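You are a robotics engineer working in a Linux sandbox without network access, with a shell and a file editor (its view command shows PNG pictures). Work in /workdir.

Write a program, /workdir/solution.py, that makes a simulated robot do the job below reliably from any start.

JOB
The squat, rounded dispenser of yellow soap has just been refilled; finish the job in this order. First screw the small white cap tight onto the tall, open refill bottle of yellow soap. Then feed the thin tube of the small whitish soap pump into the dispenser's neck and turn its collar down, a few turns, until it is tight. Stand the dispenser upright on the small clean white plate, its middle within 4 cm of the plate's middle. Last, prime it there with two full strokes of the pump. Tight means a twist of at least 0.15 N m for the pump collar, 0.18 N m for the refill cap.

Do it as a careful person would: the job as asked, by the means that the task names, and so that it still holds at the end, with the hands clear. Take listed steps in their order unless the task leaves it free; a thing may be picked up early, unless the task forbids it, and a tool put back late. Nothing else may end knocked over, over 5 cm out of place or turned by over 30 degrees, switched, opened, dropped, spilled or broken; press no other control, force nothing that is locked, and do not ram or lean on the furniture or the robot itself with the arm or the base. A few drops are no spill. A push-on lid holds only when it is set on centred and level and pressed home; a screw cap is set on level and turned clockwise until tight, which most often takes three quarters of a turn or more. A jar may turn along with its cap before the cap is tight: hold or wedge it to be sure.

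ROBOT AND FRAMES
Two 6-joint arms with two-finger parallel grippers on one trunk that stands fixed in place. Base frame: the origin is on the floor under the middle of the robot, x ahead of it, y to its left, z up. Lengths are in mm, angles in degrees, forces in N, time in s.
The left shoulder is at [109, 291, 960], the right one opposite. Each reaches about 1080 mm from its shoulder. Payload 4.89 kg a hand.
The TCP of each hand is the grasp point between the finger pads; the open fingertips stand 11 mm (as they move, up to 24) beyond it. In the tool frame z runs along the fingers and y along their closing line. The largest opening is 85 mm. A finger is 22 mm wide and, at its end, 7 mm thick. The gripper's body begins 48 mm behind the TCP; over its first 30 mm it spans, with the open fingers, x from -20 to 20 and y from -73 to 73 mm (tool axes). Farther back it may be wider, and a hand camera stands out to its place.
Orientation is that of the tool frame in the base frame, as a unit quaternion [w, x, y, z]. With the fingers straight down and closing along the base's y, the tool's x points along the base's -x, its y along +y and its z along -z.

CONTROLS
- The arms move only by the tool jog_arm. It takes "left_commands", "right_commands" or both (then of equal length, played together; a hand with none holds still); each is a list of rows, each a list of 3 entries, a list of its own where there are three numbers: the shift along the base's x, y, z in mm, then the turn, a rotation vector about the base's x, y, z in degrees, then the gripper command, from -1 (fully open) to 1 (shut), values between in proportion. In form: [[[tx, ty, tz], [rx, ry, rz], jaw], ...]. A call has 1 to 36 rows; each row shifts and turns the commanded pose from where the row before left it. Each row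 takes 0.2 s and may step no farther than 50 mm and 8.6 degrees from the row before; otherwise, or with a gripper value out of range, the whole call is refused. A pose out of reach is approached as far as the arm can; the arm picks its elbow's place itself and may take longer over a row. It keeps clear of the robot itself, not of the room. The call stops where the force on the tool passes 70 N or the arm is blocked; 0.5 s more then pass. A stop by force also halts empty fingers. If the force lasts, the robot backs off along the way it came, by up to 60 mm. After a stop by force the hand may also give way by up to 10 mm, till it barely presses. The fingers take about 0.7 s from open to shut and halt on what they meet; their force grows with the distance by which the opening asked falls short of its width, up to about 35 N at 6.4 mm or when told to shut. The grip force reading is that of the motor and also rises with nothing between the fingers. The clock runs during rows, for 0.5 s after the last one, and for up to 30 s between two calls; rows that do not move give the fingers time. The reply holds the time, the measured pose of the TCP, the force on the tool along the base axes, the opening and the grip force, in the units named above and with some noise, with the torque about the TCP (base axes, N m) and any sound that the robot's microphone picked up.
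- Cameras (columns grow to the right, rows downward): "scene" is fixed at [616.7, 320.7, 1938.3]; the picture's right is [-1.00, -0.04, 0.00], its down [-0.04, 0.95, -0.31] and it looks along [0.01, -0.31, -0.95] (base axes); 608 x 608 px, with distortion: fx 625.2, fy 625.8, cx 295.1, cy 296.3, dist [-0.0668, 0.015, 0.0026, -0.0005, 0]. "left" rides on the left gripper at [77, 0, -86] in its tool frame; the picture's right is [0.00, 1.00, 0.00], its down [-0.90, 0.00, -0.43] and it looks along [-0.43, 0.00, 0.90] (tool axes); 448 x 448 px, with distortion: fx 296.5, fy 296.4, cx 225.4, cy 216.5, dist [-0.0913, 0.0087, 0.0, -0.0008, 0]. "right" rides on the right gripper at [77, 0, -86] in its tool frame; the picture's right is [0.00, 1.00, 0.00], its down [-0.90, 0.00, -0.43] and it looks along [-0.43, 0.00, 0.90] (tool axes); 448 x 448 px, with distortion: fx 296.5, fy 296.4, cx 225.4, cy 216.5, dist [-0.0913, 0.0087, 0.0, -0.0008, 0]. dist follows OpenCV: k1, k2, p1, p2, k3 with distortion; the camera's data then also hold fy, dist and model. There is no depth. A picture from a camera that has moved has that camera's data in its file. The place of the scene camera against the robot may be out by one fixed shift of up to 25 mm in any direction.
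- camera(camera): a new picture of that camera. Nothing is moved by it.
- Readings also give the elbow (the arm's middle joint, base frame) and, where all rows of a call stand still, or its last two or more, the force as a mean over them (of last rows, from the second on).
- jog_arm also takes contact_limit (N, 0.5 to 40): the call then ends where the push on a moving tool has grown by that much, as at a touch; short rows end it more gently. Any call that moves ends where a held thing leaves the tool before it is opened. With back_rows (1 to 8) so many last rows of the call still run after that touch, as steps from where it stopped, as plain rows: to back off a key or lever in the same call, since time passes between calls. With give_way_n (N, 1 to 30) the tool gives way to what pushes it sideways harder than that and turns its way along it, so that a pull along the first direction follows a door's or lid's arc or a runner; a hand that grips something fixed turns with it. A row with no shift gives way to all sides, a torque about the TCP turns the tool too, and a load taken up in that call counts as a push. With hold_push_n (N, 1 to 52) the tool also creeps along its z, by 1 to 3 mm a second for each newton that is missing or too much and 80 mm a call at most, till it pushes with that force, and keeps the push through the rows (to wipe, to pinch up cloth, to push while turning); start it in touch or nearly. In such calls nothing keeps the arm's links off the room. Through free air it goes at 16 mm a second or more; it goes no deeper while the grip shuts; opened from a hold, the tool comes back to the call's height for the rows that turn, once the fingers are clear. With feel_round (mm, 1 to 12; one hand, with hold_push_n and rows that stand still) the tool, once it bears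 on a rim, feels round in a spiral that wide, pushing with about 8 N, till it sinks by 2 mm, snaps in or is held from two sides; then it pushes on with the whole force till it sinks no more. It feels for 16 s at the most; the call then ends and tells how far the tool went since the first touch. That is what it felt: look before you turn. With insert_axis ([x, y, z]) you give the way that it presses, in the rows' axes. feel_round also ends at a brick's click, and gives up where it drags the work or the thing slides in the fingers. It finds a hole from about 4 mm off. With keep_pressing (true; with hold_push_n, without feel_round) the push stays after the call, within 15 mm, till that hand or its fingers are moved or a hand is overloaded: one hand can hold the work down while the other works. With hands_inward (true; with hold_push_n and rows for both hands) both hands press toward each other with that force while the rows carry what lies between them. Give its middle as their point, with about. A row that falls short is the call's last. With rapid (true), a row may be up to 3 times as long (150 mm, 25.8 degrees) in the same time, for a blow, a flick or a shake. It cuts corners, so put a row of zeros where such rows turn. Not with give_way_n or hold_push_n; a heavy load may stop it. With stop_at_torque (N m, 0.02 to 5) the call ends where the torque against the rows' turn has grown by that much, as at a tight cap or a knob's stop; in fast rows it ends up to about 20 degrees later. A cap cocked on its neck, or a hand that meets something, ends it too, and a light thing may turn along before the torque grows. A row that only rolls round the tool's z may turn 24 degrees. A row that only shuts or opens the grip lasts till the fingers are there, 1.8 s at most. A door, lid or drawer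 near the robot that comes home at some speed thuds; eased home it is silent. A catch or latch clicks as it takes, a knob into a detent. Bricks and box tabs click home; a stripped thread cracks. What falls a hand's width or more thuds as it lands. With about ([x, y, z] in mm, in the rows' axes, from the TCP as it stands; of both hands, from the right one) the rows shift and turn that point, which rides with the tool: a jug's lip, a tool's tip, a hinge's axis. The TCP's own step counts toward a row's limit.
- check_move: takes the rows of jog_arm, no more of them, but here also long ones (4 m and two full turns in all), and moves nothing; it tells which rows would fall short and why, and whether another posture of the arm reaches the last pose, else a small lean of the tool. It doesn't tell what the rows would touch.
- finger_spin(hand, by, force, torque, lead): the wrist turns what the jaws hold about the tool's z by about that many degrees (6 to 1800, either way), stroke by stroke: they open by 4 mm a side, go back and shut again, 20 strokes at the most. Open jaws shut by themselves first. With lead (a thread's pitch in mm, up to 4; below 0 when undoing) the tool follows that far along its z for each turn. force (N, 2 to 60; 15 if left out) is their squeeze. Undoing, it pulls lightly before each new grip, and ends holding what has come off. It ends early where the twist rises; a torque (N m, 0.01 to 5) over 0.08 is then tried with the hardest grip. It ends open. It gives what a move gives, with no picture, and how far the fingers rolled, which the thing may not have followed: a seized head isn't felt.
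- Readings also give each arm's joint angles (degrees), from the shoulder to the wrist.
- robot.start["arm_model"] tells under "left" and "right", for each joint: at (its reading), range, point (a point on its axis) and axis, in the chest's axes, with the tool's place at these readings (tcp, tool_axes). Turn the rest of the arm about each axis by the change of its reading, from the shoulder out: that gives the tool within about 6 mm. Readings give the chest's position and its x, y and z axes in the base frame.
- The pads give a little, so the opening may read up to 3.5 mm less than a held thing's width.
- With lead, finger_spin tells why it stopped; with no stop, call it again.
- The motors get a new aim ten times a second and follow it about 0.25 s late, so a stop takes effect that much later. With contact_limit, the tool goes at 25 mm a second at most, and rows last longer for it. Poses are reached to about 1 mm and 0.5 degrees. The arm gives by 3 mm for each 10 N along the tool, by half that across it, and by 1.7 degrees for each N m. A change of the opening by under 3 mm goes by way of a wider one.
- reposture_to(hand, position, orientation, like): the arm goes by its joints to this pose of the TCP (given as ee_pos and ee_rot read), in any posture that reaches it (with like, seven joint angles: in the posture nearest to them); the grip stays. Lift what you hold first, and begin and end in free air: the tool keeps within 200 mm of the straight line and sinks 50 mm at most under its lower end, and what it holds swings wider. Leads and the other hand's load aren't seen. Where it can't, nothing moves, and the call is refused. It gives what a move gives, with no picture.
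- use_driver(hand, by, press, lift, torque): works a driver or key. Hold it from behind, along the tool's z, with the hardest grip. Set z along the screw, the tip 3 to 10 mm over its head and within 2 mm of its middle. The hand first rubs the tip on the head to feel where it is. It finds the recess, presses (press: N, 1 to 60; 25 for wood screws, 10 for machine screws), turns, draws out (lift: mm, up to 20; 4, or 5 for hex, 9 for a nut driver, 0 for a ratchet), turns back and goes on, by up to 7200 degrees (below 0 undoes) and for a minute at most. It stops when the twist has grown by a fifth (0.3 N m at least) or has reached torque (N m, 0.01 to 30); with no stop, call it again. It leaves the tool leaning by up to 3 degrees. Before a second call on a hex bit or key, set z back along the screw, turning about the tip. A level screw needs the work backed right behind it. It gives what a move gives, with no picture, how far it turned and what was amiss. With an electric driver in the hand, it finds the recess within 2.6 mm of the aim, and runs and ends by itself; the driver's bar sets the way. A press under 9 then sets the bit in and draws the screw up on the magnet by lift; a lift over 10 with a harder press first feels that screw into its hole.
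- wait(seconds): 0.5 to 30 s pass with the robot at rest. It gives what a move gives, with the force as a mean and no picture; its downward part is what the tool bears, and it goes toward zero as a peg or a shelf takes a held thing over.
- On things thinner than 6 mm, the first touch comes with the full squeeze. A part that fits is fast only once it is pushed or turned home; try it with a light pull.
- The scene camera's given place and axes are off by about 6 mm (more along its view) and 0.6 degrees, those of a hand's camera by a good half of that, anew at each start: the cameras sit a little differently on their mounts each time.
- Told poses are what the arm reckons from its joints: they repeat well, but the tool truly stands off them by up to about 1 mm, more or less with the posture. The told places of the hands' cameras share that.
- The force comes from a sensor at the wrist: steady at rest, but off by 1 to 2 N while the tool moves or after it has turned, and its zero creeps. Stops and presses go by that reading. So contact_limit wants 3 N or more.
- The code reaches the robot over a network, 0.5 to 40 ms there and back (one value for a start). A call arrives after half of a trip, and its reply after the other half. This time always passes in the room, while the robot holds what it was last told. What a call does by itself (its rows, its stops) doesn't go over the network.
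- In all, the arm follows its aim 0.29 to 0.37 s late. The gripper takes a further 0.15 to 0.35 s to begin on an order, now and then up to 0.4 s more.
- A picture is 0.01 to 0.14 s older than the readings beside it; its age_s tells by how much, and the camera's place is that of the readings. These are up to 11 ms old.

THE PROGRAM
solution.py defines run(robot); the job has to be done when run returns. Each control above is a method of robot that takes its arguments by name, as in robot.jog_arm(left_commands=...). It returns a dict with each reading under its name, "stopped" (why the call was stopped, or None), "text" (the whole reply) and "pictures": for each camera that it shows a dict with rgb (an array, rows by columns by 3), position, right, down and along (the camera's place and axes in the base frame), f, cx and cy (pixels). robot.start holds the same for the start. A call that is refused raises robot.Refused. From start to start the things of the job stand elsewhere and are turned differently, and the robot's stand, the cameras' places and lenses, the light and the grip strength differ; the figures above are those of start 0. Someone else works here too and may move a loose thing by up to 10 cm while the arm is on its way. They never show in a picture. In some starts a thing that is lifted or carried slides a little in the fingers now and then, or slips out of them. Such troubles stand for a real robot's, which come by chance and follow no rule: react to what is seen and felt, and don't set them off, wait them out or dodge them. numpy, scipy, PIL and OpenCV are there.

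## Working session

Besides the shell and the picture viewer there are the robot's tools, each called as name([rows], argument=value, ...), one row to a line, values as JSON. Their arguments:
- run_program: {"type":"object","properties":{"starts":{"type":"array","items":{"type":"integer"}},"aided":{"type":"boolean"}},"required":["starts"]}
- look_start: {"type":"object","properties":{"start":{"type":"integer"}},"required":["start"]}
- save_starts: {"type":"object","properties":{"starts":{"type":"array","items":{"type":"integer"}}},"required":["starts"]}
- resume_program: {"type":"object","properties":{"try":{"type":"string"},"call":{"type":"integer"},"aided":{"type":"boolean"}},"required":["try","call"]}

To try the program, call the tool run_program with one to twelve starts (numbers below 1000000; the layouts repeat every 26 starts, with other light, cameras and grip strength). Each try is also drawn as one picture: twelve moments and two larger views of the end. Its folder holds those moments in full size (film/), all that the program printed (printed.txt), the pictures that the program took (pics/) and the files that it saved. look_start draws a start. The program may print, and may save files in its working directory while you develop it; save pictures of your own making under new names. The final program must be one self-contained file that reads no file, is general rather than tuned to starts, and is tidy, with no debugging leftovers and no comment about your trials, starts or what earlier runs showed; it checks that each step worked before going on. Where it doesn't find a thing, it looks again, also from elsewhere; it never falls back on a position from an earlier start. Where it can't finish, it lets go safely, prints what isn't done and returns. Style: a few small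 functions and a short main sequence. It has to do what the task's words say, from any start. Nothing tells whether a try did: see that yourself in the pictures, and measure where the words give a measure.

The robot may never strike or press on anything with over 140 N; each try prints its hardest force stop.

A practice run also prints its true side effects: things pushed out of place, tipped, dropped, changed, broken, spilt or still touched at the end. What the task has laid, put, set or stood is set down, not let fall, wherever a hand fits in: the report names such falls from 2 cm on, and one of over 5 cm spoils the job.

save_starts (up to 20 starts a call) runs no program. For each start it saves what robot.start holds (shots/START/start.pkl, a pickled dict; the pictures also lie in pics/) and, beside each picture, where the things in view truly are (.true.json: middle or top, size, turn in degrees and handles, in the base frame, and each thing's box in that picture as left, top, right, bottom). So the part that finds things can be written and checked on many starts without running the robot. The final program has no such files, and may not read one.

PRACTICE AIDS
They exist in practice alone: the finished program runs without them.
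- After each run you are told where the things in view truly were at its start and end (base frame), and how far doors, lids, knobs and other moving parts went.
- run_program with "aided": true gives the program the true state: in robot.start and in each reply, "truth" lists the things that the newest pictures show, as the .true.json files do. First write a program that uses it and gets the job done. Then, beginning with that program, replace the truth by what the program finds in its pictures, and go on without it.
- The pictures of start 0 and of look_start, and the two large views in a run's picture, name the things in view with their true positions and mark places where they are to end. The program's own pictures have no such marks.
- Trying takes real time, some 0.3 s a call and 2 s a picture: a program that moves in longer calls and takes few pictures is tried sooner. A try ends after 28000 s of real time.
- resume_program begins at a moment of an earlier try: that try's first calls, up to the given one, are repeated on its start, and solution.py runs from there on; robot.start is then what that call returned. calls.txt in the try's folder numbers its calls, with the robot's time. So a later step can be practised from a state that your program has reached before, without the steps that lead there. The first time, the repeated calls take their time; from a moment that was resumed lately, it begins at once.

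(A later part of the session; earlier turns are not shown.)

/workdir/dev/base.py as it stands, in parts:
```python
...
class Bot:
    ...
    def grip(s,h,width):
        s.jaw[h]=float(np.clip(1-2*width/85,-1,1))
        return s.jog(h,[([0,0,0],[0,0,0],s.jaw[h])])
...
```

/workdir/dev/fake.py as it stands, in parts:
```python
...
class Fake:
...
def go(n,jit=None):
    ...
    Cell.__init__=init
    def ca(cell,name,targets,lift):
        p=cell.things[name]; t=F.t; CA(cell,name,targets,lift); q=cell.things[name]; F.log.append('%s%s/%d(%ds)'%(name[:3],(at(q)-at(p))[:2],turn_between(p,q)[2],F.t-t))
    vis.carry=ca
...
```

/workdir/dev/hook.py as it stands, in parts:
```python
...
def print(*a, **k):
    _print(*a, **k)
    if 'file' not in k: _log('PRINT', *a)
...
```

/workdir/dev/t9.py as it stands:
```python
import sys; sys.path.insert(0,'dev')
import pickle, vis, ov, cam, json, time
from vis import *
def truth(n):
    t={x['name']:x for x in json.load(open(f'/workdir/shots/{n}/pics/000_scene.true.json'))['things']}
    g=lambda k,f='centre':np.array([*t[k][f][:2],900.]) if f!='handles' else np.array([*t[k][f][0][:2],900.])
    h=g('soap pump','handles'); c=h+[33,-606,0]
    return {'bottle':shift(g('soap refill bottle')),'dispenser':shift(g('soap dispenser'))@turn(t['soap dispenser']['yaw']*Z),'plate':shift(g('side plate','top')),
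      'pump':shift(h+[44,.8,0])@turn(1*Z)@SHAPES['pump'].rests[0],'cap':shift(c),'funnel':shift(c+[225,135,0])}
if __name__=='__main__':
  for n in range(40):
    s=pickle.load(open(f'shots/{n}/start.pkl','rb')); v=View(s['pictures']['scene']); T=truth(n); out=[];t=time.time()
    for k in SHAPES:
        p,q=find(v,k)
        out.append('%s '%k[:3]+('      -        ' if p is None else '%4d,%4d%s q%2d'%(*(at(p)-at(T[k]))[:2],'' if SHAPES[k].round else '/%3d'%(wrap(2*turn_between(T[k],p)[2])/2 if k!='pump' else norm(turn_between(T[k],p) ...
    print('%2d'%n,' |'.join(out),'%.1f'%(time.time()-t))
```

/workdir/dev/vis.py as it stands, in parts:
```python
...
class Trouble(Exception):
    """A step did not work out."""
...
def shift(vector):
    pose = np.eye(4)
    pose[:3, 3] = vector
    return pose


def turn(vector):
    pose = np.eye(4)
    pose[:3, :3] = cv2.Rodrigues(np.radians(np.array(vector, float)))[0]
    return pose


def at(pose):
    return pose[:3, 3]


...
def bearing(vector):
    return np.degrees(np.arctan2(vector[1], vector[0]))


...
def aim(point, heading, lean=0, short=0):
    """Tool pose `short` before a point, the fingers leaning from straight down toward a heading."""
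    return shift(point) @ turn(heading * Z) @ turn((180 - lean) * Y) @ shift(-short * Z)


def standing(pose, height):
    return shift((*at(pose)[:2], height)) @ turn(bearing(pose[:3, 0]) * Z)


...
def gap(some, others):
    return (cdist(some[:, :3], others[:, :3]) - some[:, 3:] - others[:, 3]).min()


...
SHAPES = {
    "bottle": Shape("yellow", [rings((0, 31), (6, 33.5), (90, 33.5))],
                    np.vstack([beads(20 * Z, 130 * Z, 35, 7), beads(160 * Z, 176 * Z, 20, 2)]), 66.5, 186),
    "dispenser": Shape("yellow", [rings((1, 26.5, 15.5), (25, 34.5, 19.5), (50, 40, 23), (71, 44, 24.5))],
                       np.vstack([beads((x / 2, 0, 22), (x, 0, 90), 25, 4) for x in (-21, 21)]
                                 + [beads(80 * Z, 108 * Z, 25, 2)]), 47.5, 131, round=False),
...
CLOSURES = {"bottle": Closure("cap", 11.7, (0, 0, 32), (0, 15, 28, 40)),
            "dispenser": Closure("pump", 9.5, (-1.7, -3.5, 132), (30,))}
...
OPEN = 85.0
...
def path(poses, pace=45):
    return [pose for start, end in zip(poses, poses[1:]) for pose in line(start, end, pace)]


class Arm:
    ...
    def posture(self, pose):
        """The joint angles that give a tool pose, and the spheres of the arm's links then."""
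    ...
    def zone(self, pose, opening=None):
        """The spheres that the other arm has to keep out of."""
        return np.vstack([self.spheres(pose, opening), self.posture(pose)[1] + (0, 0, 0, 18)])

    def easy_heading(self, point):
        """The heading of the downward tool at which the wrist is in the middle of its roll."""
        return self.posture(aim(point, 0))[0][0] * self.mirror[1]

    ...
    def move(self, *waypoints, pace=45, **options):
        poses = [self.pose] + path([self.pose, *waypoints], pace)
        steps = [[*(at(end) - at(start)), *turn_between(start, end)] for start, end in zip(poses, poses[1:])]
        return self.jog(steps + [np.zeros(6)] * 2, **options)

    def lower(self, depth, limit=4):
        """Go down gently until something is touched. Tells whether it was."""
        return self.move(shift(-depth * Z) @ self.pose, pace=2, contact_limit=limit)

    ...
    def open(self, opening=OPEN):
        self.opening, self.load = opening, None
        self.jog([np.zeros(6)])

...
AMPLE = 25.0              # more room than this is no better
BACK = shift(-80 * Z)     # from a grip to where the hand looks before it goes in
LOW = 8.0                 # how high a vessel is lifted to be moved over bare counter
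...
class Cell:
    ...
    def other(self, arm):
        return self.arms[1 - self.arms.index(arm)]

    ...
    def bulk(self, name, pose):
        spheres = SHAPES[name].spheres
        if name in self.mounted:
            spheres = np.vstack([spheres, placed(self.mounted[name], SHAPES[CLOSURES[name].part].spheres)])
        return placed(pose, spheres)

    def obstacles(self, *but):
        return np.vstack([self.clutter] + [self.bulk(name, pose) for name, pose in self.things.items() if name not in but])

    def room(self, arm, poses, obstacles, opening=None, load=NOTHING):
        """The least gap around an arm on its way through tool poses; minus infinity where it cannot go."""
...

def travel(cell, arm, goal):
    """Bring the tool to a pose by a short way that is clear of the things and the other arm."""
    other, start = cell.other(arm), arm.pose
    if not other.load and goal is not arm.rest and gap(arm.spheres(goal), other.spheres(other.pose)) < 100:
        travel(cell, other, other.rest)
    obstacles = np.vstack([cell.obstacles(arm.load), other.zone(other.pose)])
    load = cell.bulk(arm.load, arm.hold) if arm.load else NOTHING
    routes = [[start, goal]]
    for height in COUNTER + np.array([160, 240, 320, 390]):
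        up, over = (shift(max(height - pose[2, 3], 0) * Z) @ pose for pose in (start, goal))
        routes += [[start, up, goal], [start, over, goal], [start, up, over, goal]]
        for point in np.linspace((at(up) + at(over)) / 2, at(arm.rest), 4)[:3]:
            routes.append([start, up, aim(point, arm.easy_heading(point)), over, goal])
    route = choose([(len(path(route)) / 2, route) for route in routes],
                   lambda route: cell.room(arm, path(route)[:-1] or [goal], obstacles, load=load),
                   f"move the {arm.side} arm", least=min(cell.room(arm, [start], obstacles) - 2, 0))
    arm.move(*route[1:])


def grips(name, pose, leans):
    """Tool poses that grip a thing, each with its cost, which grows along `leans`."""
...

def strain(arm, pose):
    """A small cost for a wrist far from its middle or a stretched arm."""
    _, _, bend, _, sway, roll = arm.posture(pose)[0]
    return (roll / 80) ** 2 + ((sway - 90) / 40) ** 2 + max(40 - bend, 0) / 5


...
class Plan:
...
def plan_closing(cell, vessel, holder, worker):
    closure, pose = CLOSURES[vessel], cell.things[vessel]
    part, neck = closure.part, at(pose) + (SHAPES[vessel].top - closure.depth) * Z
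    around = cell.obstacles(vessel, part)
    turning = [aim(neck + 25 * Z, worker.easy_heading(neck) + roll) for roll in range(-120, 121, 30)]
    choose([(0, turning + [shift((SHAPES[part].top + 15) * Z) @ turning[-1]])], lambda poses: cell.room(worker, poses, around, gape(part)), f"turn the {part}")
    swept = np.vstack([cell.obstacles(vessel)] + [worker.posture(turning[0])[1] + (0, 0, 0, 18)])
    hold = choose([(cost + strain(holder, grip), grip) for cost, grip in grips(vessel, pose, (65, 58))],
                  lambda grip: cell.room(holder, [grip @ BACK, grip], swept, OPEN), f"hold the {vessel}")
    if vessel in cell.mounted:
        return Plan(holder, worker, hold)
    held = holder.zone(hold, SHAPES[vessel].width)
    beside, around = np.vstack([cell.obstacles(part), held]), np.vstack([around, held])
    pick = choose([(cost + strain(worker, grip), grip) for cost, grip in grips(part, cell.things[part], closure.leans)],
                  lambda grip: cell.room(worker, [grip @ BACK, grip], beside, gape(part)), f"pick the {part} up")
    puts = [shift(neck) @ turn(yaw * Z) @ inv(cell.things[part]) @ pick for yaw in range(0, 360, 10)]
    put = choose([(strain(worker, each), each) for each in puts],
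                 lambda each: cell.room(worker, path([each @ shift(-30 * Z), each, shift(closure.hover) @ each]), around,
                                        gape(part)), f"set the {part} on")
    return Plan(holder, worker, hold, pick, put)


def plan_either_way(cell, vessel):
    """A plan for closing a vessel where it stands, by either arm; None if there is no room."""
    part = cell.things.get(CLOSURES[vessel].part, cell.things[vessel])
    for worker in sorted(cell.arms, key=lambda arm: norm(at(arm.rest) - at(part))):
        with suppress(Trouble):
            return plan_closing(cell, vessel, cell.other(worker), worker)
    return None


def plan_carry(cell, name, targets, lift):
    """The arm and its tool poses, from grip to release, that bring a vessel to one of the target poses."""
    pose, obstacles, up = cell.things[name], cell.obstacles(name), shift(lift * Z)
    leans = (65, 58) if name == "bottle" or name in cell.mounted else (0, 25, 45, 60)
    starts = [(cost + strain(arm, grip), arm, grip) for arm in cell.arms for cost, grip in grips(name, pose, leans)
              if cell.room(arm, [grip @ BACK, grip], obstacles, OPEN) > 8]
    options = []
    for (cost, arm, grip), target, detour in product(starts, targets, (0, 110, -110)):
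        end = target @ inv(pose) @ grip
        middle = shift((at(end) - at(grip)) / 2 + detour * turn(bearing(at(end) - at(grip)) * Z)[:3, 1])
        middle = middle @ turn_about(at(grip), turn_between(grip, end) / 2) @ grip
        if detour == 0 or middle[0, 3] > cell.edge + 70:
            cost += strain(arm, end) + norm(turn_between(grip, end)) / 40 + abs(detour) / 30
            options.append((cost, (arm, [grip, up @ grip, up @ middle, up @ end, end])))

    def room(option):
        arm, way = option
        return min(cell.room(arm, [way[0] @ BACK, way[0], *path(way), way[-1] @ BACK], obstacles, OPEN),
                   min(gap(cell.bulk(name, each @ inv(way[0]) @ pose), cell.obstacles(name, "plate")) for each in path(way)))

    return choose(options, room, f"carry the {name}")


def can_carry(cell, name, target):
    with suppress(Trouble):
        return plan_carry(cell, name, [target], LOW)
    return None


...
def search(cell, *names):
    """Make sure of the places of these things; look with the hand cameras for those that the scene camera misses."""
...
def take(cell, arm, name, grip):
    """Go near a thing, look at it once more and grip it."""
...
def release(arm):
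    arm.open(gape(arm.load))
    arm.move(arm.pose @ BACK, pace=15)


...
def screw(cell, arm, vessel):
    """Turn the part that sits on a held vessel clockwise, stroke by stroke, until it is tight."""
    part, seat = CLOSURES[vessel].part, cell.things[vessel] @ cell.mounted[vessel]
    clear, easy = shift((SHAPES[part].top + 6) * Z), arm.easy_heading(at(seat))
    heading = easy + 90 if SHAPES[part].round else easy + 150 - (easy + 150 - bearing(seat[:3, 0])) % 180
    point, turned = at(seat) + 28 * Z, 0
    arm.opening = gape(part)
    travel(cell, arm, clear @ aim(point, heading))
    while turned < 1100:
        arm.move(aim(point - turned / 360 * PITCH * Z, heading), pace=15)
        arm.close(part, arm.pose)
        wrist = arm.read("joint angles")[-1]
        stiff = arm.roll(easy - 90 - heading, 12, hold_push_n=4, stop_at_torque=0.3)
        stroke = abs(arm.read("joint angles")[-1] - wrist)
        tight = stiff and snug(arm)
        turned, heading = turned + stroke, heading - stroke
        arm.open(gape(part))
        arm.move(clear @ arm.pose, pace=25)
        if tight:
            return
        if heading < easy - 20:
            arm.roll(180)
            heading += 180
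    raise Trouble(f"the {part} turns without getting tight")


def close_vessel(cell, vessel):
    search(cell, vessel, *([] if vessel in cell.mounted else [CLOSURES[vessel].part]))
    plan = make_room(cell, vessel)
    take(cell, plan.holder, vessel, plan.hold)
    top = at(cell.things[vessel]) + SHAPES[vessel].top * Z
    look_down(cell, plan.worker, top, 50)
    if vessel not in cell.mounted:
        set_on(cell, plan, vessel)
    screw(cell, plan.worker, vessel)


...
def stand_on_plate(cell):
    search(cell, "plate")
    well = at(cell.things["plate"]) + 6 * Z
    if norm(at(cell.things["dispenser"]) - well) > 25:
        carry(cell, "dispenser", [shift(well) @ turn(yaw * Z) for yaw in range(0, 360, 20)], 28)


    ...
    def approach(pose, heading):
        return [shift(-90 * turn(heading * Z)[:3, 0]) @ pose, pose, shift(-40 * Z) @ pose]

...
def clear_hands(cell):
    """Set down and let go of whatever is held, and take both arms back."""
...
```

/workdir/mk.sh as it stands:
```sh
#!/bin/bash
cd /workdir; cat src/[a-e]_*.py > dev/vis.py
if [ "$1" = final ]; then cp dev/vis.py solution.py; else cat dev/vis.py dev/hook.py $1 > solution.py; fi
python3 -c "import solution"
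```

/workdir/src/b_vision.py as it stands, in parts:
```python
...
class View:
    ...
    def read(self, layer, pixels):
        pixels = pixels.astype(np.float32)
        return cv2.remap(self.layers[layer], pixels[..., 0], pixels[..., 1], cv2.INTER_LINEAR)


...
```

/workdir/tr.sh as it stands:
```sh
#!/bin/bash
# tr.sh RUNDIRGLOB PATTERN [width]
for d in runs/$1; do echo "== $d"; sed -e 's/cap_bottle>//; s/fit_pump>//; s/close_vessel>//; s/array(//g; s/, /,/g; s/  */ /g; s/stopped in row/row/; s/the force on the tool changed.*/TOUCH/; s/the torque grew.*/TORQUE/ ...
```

View /workdir/runs/013_start3/film.png

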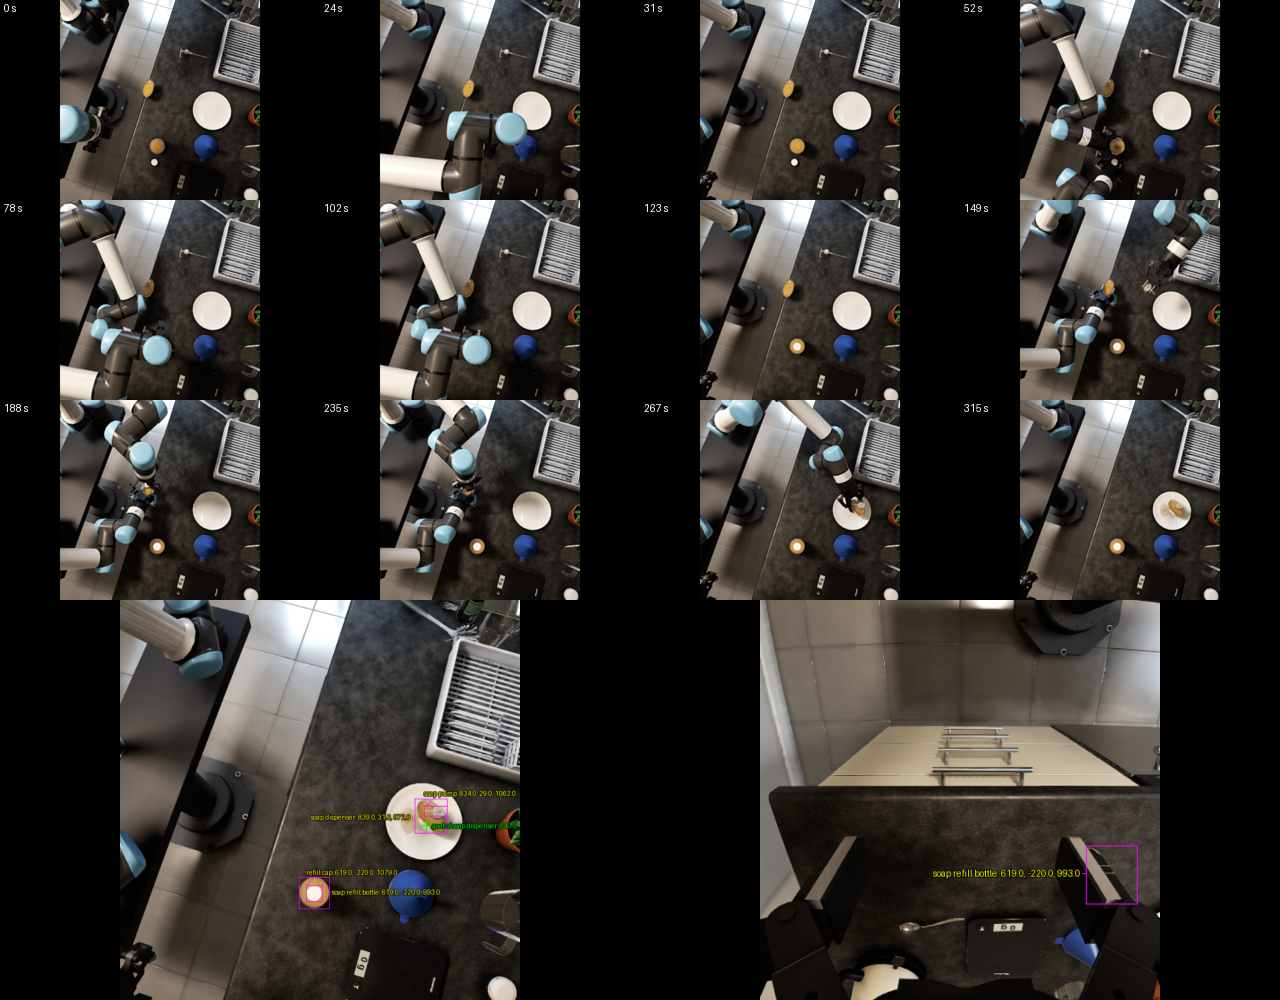

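```bash
cd /workdir && ./tr.sh '013_start*' 'carry>move|in hand|set_on [0-9]|PRINT' 150 | sed 's/ w [0-9.]*//'; cat > dev/t13.py <<'EOF'
import sys; sys.path.insert(0,'dev')
import fake, vis
from fake import *
n=int(sys.argv[1])
PC=vis.plan_carry
def pc(cell,name,targets,lift):
    try: return PC(cell,name,targets,lift)
    except Trouble:
        if lift<20: raise
        print({k:(at(p)[:2],int(bearing(p[:3,0]))) for k,p in cell.things.items()})
        pose=cell.things[name]
        for arm in cell.arms:
            for c,g in grips(name,pose,(65,58,45)):
                print(arm.side,c,arm.posture(g@BACK)[0],arm.posture(g)[0],cell.room(arm,[g@BACK,g],cell.obstacles(name),OPEN))
        sys.exit()
vis.plan_carry=pc
TR=vis.travel
def tr(cell,arm,goal):
    try: return TR(cell,arm,goal)
    except Trouble:
        print([f.name for f in traceback.extract_stack()][-5:])
        print({k:(at(p)[:2],int(bearing(p[:3,0]))) for k,p in cell.things.items()})
        o=cell.other(arm); ob=np.vstack([cell.obstacles(arm.load),o.zone(o.pose)])
        for p in (arm.pose,goal): print(at(p),arm.posture(p)[0],cell.room(arm,[p],ob))
        sys.exit()
vis.travel=tr
print(go(n,int(sys.argv[2]) if len(sys.argv)>2 else None))
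EOF
for n in 10 11 15 18; do python3 dev/t13.py $n; done
```

```text
== runs/013_start0
 55.8 in hand [-0.1 0. 26.2] -> [-1.3 -0.6 27.7] [-0. -0.8 0.2]
 128.0 l make_room>carry>move 4 [707.2,256.3,999.6] F [-0.8,-0.4,-2.8] Mz -0.07 j7 -39.4 dispenser err [-0.3 -0.3 0.4] [139.0,0] 
 130.6 l make_room>carry>move 10 [827.5,255.1,1000.3] F [-2.1,-0.9,-2.9] Mz -0.15 j7 -100.0 dispenser err [0.3 0.4 0.1] [79.0,0] 
 168.8 in hand [-12.3 0. 21.7] -> [-11.3 1.6 21.2] [-0.1 0.3 0. ]
 182.5 l set_on 3 [829.2,266.9,1044.1] F [-0.2,0.0,0.7] Mz 0.0 j7 56.8 pump err [-0.7 0.1 -0.3] [[0.0,0.0,-1.0],-0.0] row 3 (left hand): it san
 271.5 r stand_on_plate>carry>move 8 [827.7,242.9,1005.2] F [1.4,1.9,-1.6] Mz 0.31 j7 -30.7 dispenser err [ 0.1 -0.3 -0.2] [77.0,0] 
 274.9 r stand_on_plate>carry>move 14 [932.2,72.0,1011.3] F [1.3,2.0,-1.3] Mz 0.06 j7 -10.2 dispenser err [-0.1 -0.5 -0. ] [40.0,0] 
== runs/013_start12
 60.3 in hand [ 7. 0. 29.1] -> [ 7. 0. 29.1] [-0. -0. -0.]
 70.9 r set_on 3 [608.7,-221.6,1101.3] F [0.5,0.0,0.2] Mz 0.01 j7 1.8 cap err [ 0.8 1. -1.8] [-160.0,0] row 3 (right hand): it sank and bears a
 150.5 in hand [-12. 0. 22.7] -> [-11.3 1.1 21.4] [-0.6 0.2 0.3]
 166.1 l set_on 3 [527.5,125.2,1043.3] F [-0.1,-0.5,0.3] Mz -0.05 j7 9.2 pump err [-0.5 0.5 -1.4] [[0.01,0.0,-1.0],-0.0] row 3 (left hand): it 
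 238.1 r stand_on_plate>carry>move 8 [507.6,113.9,1005.0] F [0.7,-4.9,-0.8] Mz 0.44 j7 -16.1 dispenser err [-1.5 0.3 0.4] [62.0,1] 
 241.9 r stand_on_plate>carry>move 16 [747.4,59.2,1011.0] F [-0.4,1.2,-1.9] Mz -0.17 j7 15.9 dispenser err [-2.3 1.1 0.4] [-1.0,1] 
== runs/013_start14
 63.6 in hand [ 9.6 0. 29.7] -> [ 9.2 0.7 29.8] [-0.4 -1.6 -0.4]
 150.6 in hand [-13. 0. 22.1] -> [-12. 1.2 18. ] [ 2.9 0.1 -1.7]
 168.0 l set_on 3 [659.7,228.3,1042.6] F [0.9,0.0,0.0] Mz -0.05 j7 22.6 pump err [-1.9 -2.1 -2.7] [[0.0,0.0,-1.0],-0.0] row 3 (left hand): it s
 244.8 r stand_on_plate>carry>move 8 [647.2,211.1,1005.4] F [1.4,-2.5,-1.0] Mz 0.21 j7 -18.6 dispenser err [0.2 0.2 0.1] [67.0,0] 
 248.7 r stand_on_plate>carry>move 16 [872.4,107.1,1010.6] F [1.2,-1.9,-1.6] Mz 0.23 j7 -8.8 dispenser err [-0.4 -0.1 0.2] [40.0,1] 
== runs/013_start3
 60.1 in hand [ 6.3 0. 29.2] -> [ 5.3 1. 28.5] [ 0.1 -0.4 0.3]
 148.5 in hand [-12.4 0. 22. ] -> [-10.4 0.7 19.8] [ 3.1 0.9 -1.8]
 167.5 l set_on 3 [500.9,43.5,1044.5] F [0.6,0.1,0.4] Mz 0.0 j7 55.6 pump err [-0.8 -1.2 -0.3] [[0.01,0.0,-1.0],-0.0] row 3 (left hand): it san
 261.9 l stand_on_plate>carry>move 8 [496.7,43.4,1007.3] F [1.6,-5.7,-4.0] Mz -0.28 j7 -90.7 dispenser err [-0.2 0. 0.6] [-94.0,0] 
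 266.6 l stand_on_plate>carry>move 20 [830.5,36.5,1012.3] F [-0.2,-7.3,-4.0] Mz 0.68 j7 -16.8 dispenser err [-0.7 -0. 0.6] [-39.0,1] 
{'dispenser': (array([754., 229.]), 41), 'bottle': (array([740., -12.]), 0), 'plate': (array([940.,  80.]), 0), 'funnel': (array([ 955., -115.]), 0)}
left 0 [-27.  32. 101. 172. 147.  47.] [-21.  39.  97. 182. 143.  38.] -inf
left 0 [   9.   74.    0.   13.   61. -165.] [   6.   76.    0.   15.   59. -164.] -inf
left 3 [-25.  28.  99. 160. 141.  51.] [-20.  35.  97. 170. 138.  43.] -inf
left 3 [   8.   72.    0.   19.   63. -161.] [   6.   74.    0.   21.   61. -159.] -inf
left 6 [-21.  23.  94. 142. 129.  54.] [-17.  30.  94. 152. 127.  48.] 77.0526695296636
left 6 [   6.   68.    0.   29.   66. -154.] [   4.   56.   31.   49.   65. -152.] -inf
right 0 [-32.  43.  87. 194.  82.  -4.] [-33.  54.  71. 189.  83.  -3.] 27.294225943953506
right 0 [-36.  79.   0.  14.  94. 178.] [-36.  79.   0.  15.  94. 178.] -inf
right 3 [-32.  40.  84. 182.  83.  -5.] [-33.  52.  69. 179.  83.  -4.] 41.21343483116563
right 3 [-36.  77.   0.  19.  94. 178.] [-36.  78.   0.  20.  94. 177.] -inf
right 6 [-33.  39.  73. 157.  84.  -6.] [-34.  50.  62. 157.  85.  -5.] 35.85513906779305
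right 6 [-36.  74.   0.  29.  93. 177.] [-36.  76.   0.  31.  94. 176.] -inf
{'dispenser': (array([657.,  69.]), -158), 'bottle': (array([ 636., -105.]), 0), 'plate': (array([890.,  80.]), 0), 'funnel': (array([ 905., -115.]), 0)}
left 0 [  -7.   74.    0.   12.   64. -167.] [  -9.   75.    0.   14.   62. -166.] -inf
left 0 [-42.  29. 108. 180. 145.  41.] [-35.  36. 104. 189. 140.  33.] -inf
left 3 [  -7.   72.    0.   17.   65. -163.] [ -10.   64.   20.   30.   64. -162.] -inf
left 3 [-40.  24. 107. 168. 139.  45.] [-34.  32. 104. 177. 135.  38.] -inf
left 6 [  -9.   68.    0.   27.   69. -157.] [ -11.   52.   39.   50.   67. -155.] -inf
left 6 [-36.  19. 102. 148. 127.  48.] [-31.  26. 101. 158. 125.  43.] 49.12169626787292
right 0 [ -27.   76.    0.   12.   85. -178.] [ -28.   77.    0.   13.   85. -178.] -inf
right 0 [-34.  27. 116. 208. 101.   5.] [-32.  37. 105. 207.  99.   4.] 27.294225943953393
right 3 [ -27.   74.    0.   17.   85. -177.] [ -28.   76.    0.   18.   85. -177.] -inf
right 3 [-34.  23. 113. 194. 100.   6.] [-32.  34. 104. 195.  99.   5.] 44.59328855620265
right 6 [ -28.   71.    0.   26.   86. -176.] [ -28.   73.    0.   28.   86. -176.] -inf
right 6 [-33.  19. 105. 169.  97.   8.] [-32.  30.  99. 173.  97.   7.] 49.12169626787292
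{'dispenser': (array([619.,  15.]), 30), 'bottle': (array([695., -98.]), 0), 'plate': (array([890.,  30.]), 0), 'funnel': (array([ 905., -165.]), 0)}
left 0 [-50.  31.  98. 150. 153.  67.] [-43.  37.  98. 166. 150.  54.] -inf
left 0 [  -8.   73.    0.   14.   56. -162.] [ -11.   57.   37.   36.   53. -160.] -inf
left 3 [-48.  27.  97. 143. 146.  68.] [-42.  33.  97. 157. 144.  58.] -inf
left 3 [  -9.   71.    0.   20.   58. -157.] [ -12.   52.   43.   45.   55. -154.] -inf
left 6 [-44.  23.  92. 131. 133.  67.] [-39.  28.  95. 143. 131.  61.] 37.79785617925246
left 6 [ -11.   52.   30.   46.   62. -148.] [ -14.   45.   52.   61.   61. -146.] 29.113423102453496
right 0 [-25.  20. 129. 214.  85.  -2.] [-25.  31. 118. 214.  86.  -2.] 27.29422594395362
right 0 [-28.  76.   0.  11.  92. 179.] [-28.  77.   0.  12.  92. 179.] -inf
right 3 [-25.  15. 126. 199.  86.  -3.] [-26.  27. 117. 202.  86.  -2.] 42.630368880014956
right 3 [-28.  74.   0.  16.  92. 179.] [-28.  75.   0.  17.  92. 179.] -inf
right 6 [-25.  10. 117. 172.  87.  -3.] [-26.  22. 112. 179.  87.  -3.] 37.79785617925246
right 6 [-28.  70.   0.  25.  92. 178.] [-28.  72.   0.  27.  92. 178.] -inf
['attempt', 'fit_pump', 'close_vessel', 'take', 'tr']
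{'pump': (array([690., 307.]), -89), 'dispenser': (array([612., -40.]), 144), 'bottle': (array([ 591., -193.]), 0), 'plate': (array([797.,  74.]), 0), 'funnel': (array([ 904., -165.]), 0)}
[ 370. -450. 1200.] [ 31. -28. 102.  74.  90. -31.] 246.98830262891465
[ 679.  -89. 1011.] [  -5.   60.   27.   28.   54. -160.] 38.67261394096835
```

```bash
cd /workdir && cat > dev/ed.py <<'EOF'
A,B,C,D,E=['src/%s.py'%n for n in ('a_geom','b_vision','c_arm','d_plan','e_steps')]
def sub(f,a,b,n=1):
    s=open(f).read(); assert a in s,(f,a); open(f,'w').write(s.replace(a,b) if n==0 else s.replace(a,b,n))
def fun(f,name,new):
    """replace a top-level def (or method when name starts with spaces)"""
    import re
    s=open(f).read(); ind=name[:len(name)-len(name.lstrip())]; name=name.strip()
    m=re.search(r'^%sdef %s\(.*?\n(?=\n*(?:%s\S|\Z))'%(ind,name,' {0,%d}'%len(ind)),s,re.S|re.M); assert m,name
    rest=s[m.end():]
    if not new.strip(): rest=rest.lstrip('\n')
    open(f,'w').write(s[:m.start()]+(new.strip('\n')+'\n' if new.strip() else '')+rest)
EOF
python3 - <<'EOF'
import sys; sys.path.insert(0,'dev')
from ed import *
sub(D,'''    routes = [[start, goal]]
''','''    routes, roll = [[start, goal]], (arm.posture(start)[0][5] + arm.posture(goal)[0][5]) / 2 * arm.mirror[1]
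''')
sub(D,'aim(point, arm.easy_heading(point)), over','aim(point, arm.easy_heading(point) + roll), over')
fun(D,'plan_either_way','''
def plan_either_way(cell, vessel):
    """A plan for closing a vessel where it stands, rather by the arm that is nearer to its part."""
    part = cell.things.get(CLOSURES[vessel].part, cell.things[vessel])
    near, far = sorted(cell.arms, key=lambda arm: norm(at(arm.rest) - at(part)))
    return possible(plan_closing, cell, vessel, far, near) or plan_closing(cell, vessel, near, far)
''')
fun(D,'can_carry','')
sub(D,'def travel(','''def possible(planner, *arguments):
    """A planner's plan, or None if it finds no room."""
    with suppress(Trouble):
        return planner(*arguments)
    return None


def travel(''')
fun(E,'make_room','''
def make_room(cell, planner, vessel, *arguments):
    """A planner's plan for a vessel, which is first moved a little if there is no room where it stands."""
    plan, pose = possible(planner, cell, vessel, *arguments), cell.things[vessel]
    if plan:
        return plan
    yaws = [0] if SHAPES[vessel].round else range(-90, 90, 30)
    moves = sorted(product(range(-200, 201, 40), range(-280, 281, 40), yaws), key=lambda move: norm(np.multiply(move, (1, 1, 0.5))))
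    for x, y, yaw in moves[1:]:
        trial, target = copy(cell), shift((x, y, 0)) @ pose @ turn(yaw * Z)
        trial.things, trial.margin = {**cell.things, vessel: target}, 10
        if target[0, 3] > cell.edge + 70 and gap(cell.bulk(vessel, target), cell.obstacles(vessel)) > AMPLE \\
                and possible(planner, trial, vessel, *arguments) and (move := possible(plan_carry, cell, vessel, [target], LOW)):
            carry(cell, vessel, *move)
            clear_hands(cell)
            search(cell, vessel)
            break
    return planner(cell, vessel, *arguments)
''')
fun(E,'carry','''
def carry(cell, name, arm, way):
    """Bring a vessel along a planned way, low over the counter, and set it down at its end."""
    lift, floor = (way[1] - way[0])[2, 3], (way[-1] - way[0] + cell.things[name])[2, 3]
    take(cell, arm, name, way[0])
    try:
        arm.move(shift(lift * Z) @ arm.pose, pace=5)
        arm.move(*way[2:4], pace=20)
        if not arm.lower(lift + 6, 5):
            raise Trouble(f"the {name} did not touch down")
    finally:
        cell.things[name] = standing(arm.pose @ arm.hold, floor)
    release(arm)
''')
sub(E,'plan = make_room(cell, vessel)','plan = make_room(cell, plan_either_way, vessel)')
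sub(E,'''        carry(cell, "dispenser", [shift(well) @ turn(yaw * Z) for yaw in range(0, 360, 20)], 28)''',
'''        targets = [shift(well) @ turn(yaw * Z) for yaw in range(0, 360, 20)]
        carry(cell, "dispenser", *make_room(cell, plan_carry, "dispenser", targets, 28))''')
sub(E,'''        if tight:
            return''','''        cell.mounted[vessel] = cell.mounted[vessel] @ turn(-stroke * Z)
        if tight:
            return''')
sub('dev/fake.py','def ca(cell,name,targets,lift):','def ca(cell,name,*a):')
sub('dev/fake.py','CA(cell,name,targets,lift)','CA(cell,name,*a)')
EOF
./mk.sh && python3 dev/fake.py | grep -E '^(10|11|15|18) |!!'; python3 dev/fake.py 100 204 | grep -E '!!|bot\['
```

```text
10 None sim 300 pics 29 cpu 1.9 dis[  0. -40.]/-29(16s) dis[-0. -0.]/-29(17s) dis[ 186. -149.]/-31(20s)
11 None sim 294 pics 29 cpu 1.7 dis[-0. -0.]/60(17s) dis[0. 0.]/-30(16s) dis[233.  11.]/-12(20s)
15 None sim 295 pics 29 cpu 2.0 dis[-40.   0.]/-30(17s) dis[ 0. -0.]/-29(16s) dis[271.  15.]/-39(21s)
18 None sim 139 pics 23 cpu 1.1 dis[40.  0.]/30(16s) !!fit_pump: there is no room to move the right arm !!Not done: screw the pump into the dispenser; stand the dispenser on the plate; prime the pump with two strokes
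0 104 sim 119 pics 21 cpu 13.0 dispenser [689. 206.] !!fit_pump: there is no room to turn the pump !!Not done: screw the pump into the dispenser; stand the dispenser on the plate; prime the pump with two strokes
14 118 sim 285 pics 27 cpu 1.3 pump [742. 335.] bot[-40.  -0.]/0(18s) dis[ 227. -106.]/-27(21s)
18 122 sim 138 pics 23 cpu 1.1 plate [828.  11.] dis[40.  0.]/30(16s) !!fit_pump: there is no room to move the right arm !!Not done: screw the pump into the dispenser; stand the dispenser on the plate; prime the pump with two strokes
23 127 sim 310 pics 29 cpu 1.6 bottle [ 776. -177.] bot[-40. -40.]/0(16s) dis[-40.  40.]/-59(17s) dis[194.  28.]/-65(20s)
25 129 sim 142 pics 23 cpu 10.2 bottle [694.  82.] bot[-40.   0.]/0(16s) !!fit_pump: there is no room to turn the pump !!Not done: screw the pump into the dispenser; stand the dispenser on the plate; prime the pump with two strokes
5 135 sim 117 pics 21 cpu 15.9 bottle [638. -82.] !!fit_pump: there is no room to hold the dispenser !!Not done: screw the pump into the dispenser; stand the dispenser on the plate; prime the pump with two strokes
14 144 sim 285 pics 27 cpu 1.4 pump [744. 378.] bot[-40.  -0.]/0(18s) dis[ 227. -106.]/-27(21s)
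18 148 sim 140 pics 23 cpu 1.2 cap [ 599. -326.] dis[40.  0.]/30(16s) !!fit_pump: there is no room to move the right arm !!Not done: screw the pump into the dispenser; stand the dispenser on the plate; prime the pump with two strokes
20 150 sim 275 pics 27 cpu 1.1 bottle [ 819. -142.] bot[-40.   0.]/0(16s) dis[220. -57.]/-41(21s)
14 170 sim 295 pics 27 cpu 1.5 dispenser [741. 196.] bot[-40.  -0.]/0(18s) dis[139. -82.]/-51(21s)
18 174 sim 139 pics 23 cpu 1.2 pump [737. 224.] dis[40.  0.]/30(16s) !!fit_pump: there is no room to move the right arm !!Not done: screw the pump into the dispenser; stand the dispenser on the plate; prime the pump with two strokes
5 187 sim 138 pics 23 cpu 1.6 bottle [ 615. -117.] dis[-40.  40.]/-30(17s) !!fit_pump: there is no room to move the right arm !!Not done: screw the pump into the dispenser; stand the dispenser on the plate; prime the pump with two strokes
14 196 sim 284 pics 27 cpu 1.4 pump [617. 398.] bot[-40.  -0.]/0(18s) dis[ 227. -106.]/-27(21s)
18 200 sim 139 pics 23 cpu 1.2 cap [ 657. -336.] dis[40.  0.]/30(16s) !!fit_pump: there is no room to move the right arm !!Not done: screw the pump into the dispenser; stand the dispenser on the plate; prime the pump with two strokes
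```

```bash
cd /workdir && python3 - <<'EOF'
import sys; sys.path.insert(0,'dev')
from ed import *
sub(D,'def strain(','''def approach(grip):
    """Tool poses on the way into a grip."""
    return [shift(100 * Z) @ grip @ BACK, grip @ BACK, grip]


def strain(''')
sub(D,'[grip @ BACK, grip], swept','approach(grip), swept')
sub(D,'[grip @ BACK, grip], beside','approach(grip), beside')
sub(D,'[grip @ BACK, grip], obstacles','approach(grip), obstacles')
sub(D,'[way[0] @ BACK, way[0], *path(way), way[-1] @ BACK]','[way[0], *path(way), *approach(way[-1])[::-1]]')
EOF
./mk.sh && python3 dev/fake.py | cut -d' ' -f1,9-
```

```text
0 dis[120. -40.]/-60(16s) dis[ 112. -136.]/-38(22s)
1 dis[-40.  -0.]/59(17s) dis[251. -52.]/-60(21s)
2 dis[288. -21.]/-2(21s)
3 dis[342.  -3.]/50(22s)
4 dis[175. -96.]/-8(20s)
5 dis[-40.  40.]/29(17s) dis[223.  63.]/-12(21s)
6 dis[  0. -40.]/60(16s) dis[0. 0.]/-29(17s) dis[ 188. -117.]/-17(20s)
7 dis[  0. -40.]/30(16s) dis[ 165. -107.]/-17(20s)
8 dis[208. 125.]/-67(21s)
9 dis[ 40. -80.]/-59(17s) dis[ 244. -106.]/-28(20s)
10 dis[  0. -40.]/-29(16s) dis[-0. -0.]/-29(17s) dis[ 186. -149.]/-31(20s)
11 dis[-0. -0.]/60(17s) dis[0. 0.]/-30(16s) dis[233.  11.]/-12(20s)
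12 dis[246. -64.]/-62(21s)
13 dis[ 40. -40.]/-60(18s) dis[242. -87.]/-40(21s)
14 bot[-40.  -0.]/0(18s) dis[ 227. -106.]/-27(21s)
15 dis[-40.   0.]/-30(17s) dis[ 0. -0.]/-29(16s) dis[271.  15.]/-39(21s)
16 dis[ 232. -108.]/25(20s)
17 dis[197. -40.]/83(22s)
18 dis[40.  0.]/-90(19s) dis[185. 114.]/-23(21s)
19 dis[313. 121.]/-3(22s)
20 dis[220. -57.]/-101(21s)
21 dis[215. -43.]/22(20s)
22 dis[ 40. -40.]/29(15s) dis[ 274. -121.]/-24(21s)
23 dis[-40.  40.]/-60(17s) dis[194.  28.]/-64(20s)
24 dis[ -0. -40.]/60(16s) dis[-0.  0.]/-29(17s) dis[ 263. -103.]/3(21s)
25 dis[ 40. -80.]/29(15s) dis[ 0. -0.]/-29(17s) dis[ 287. -119.]/-19(21s)
```

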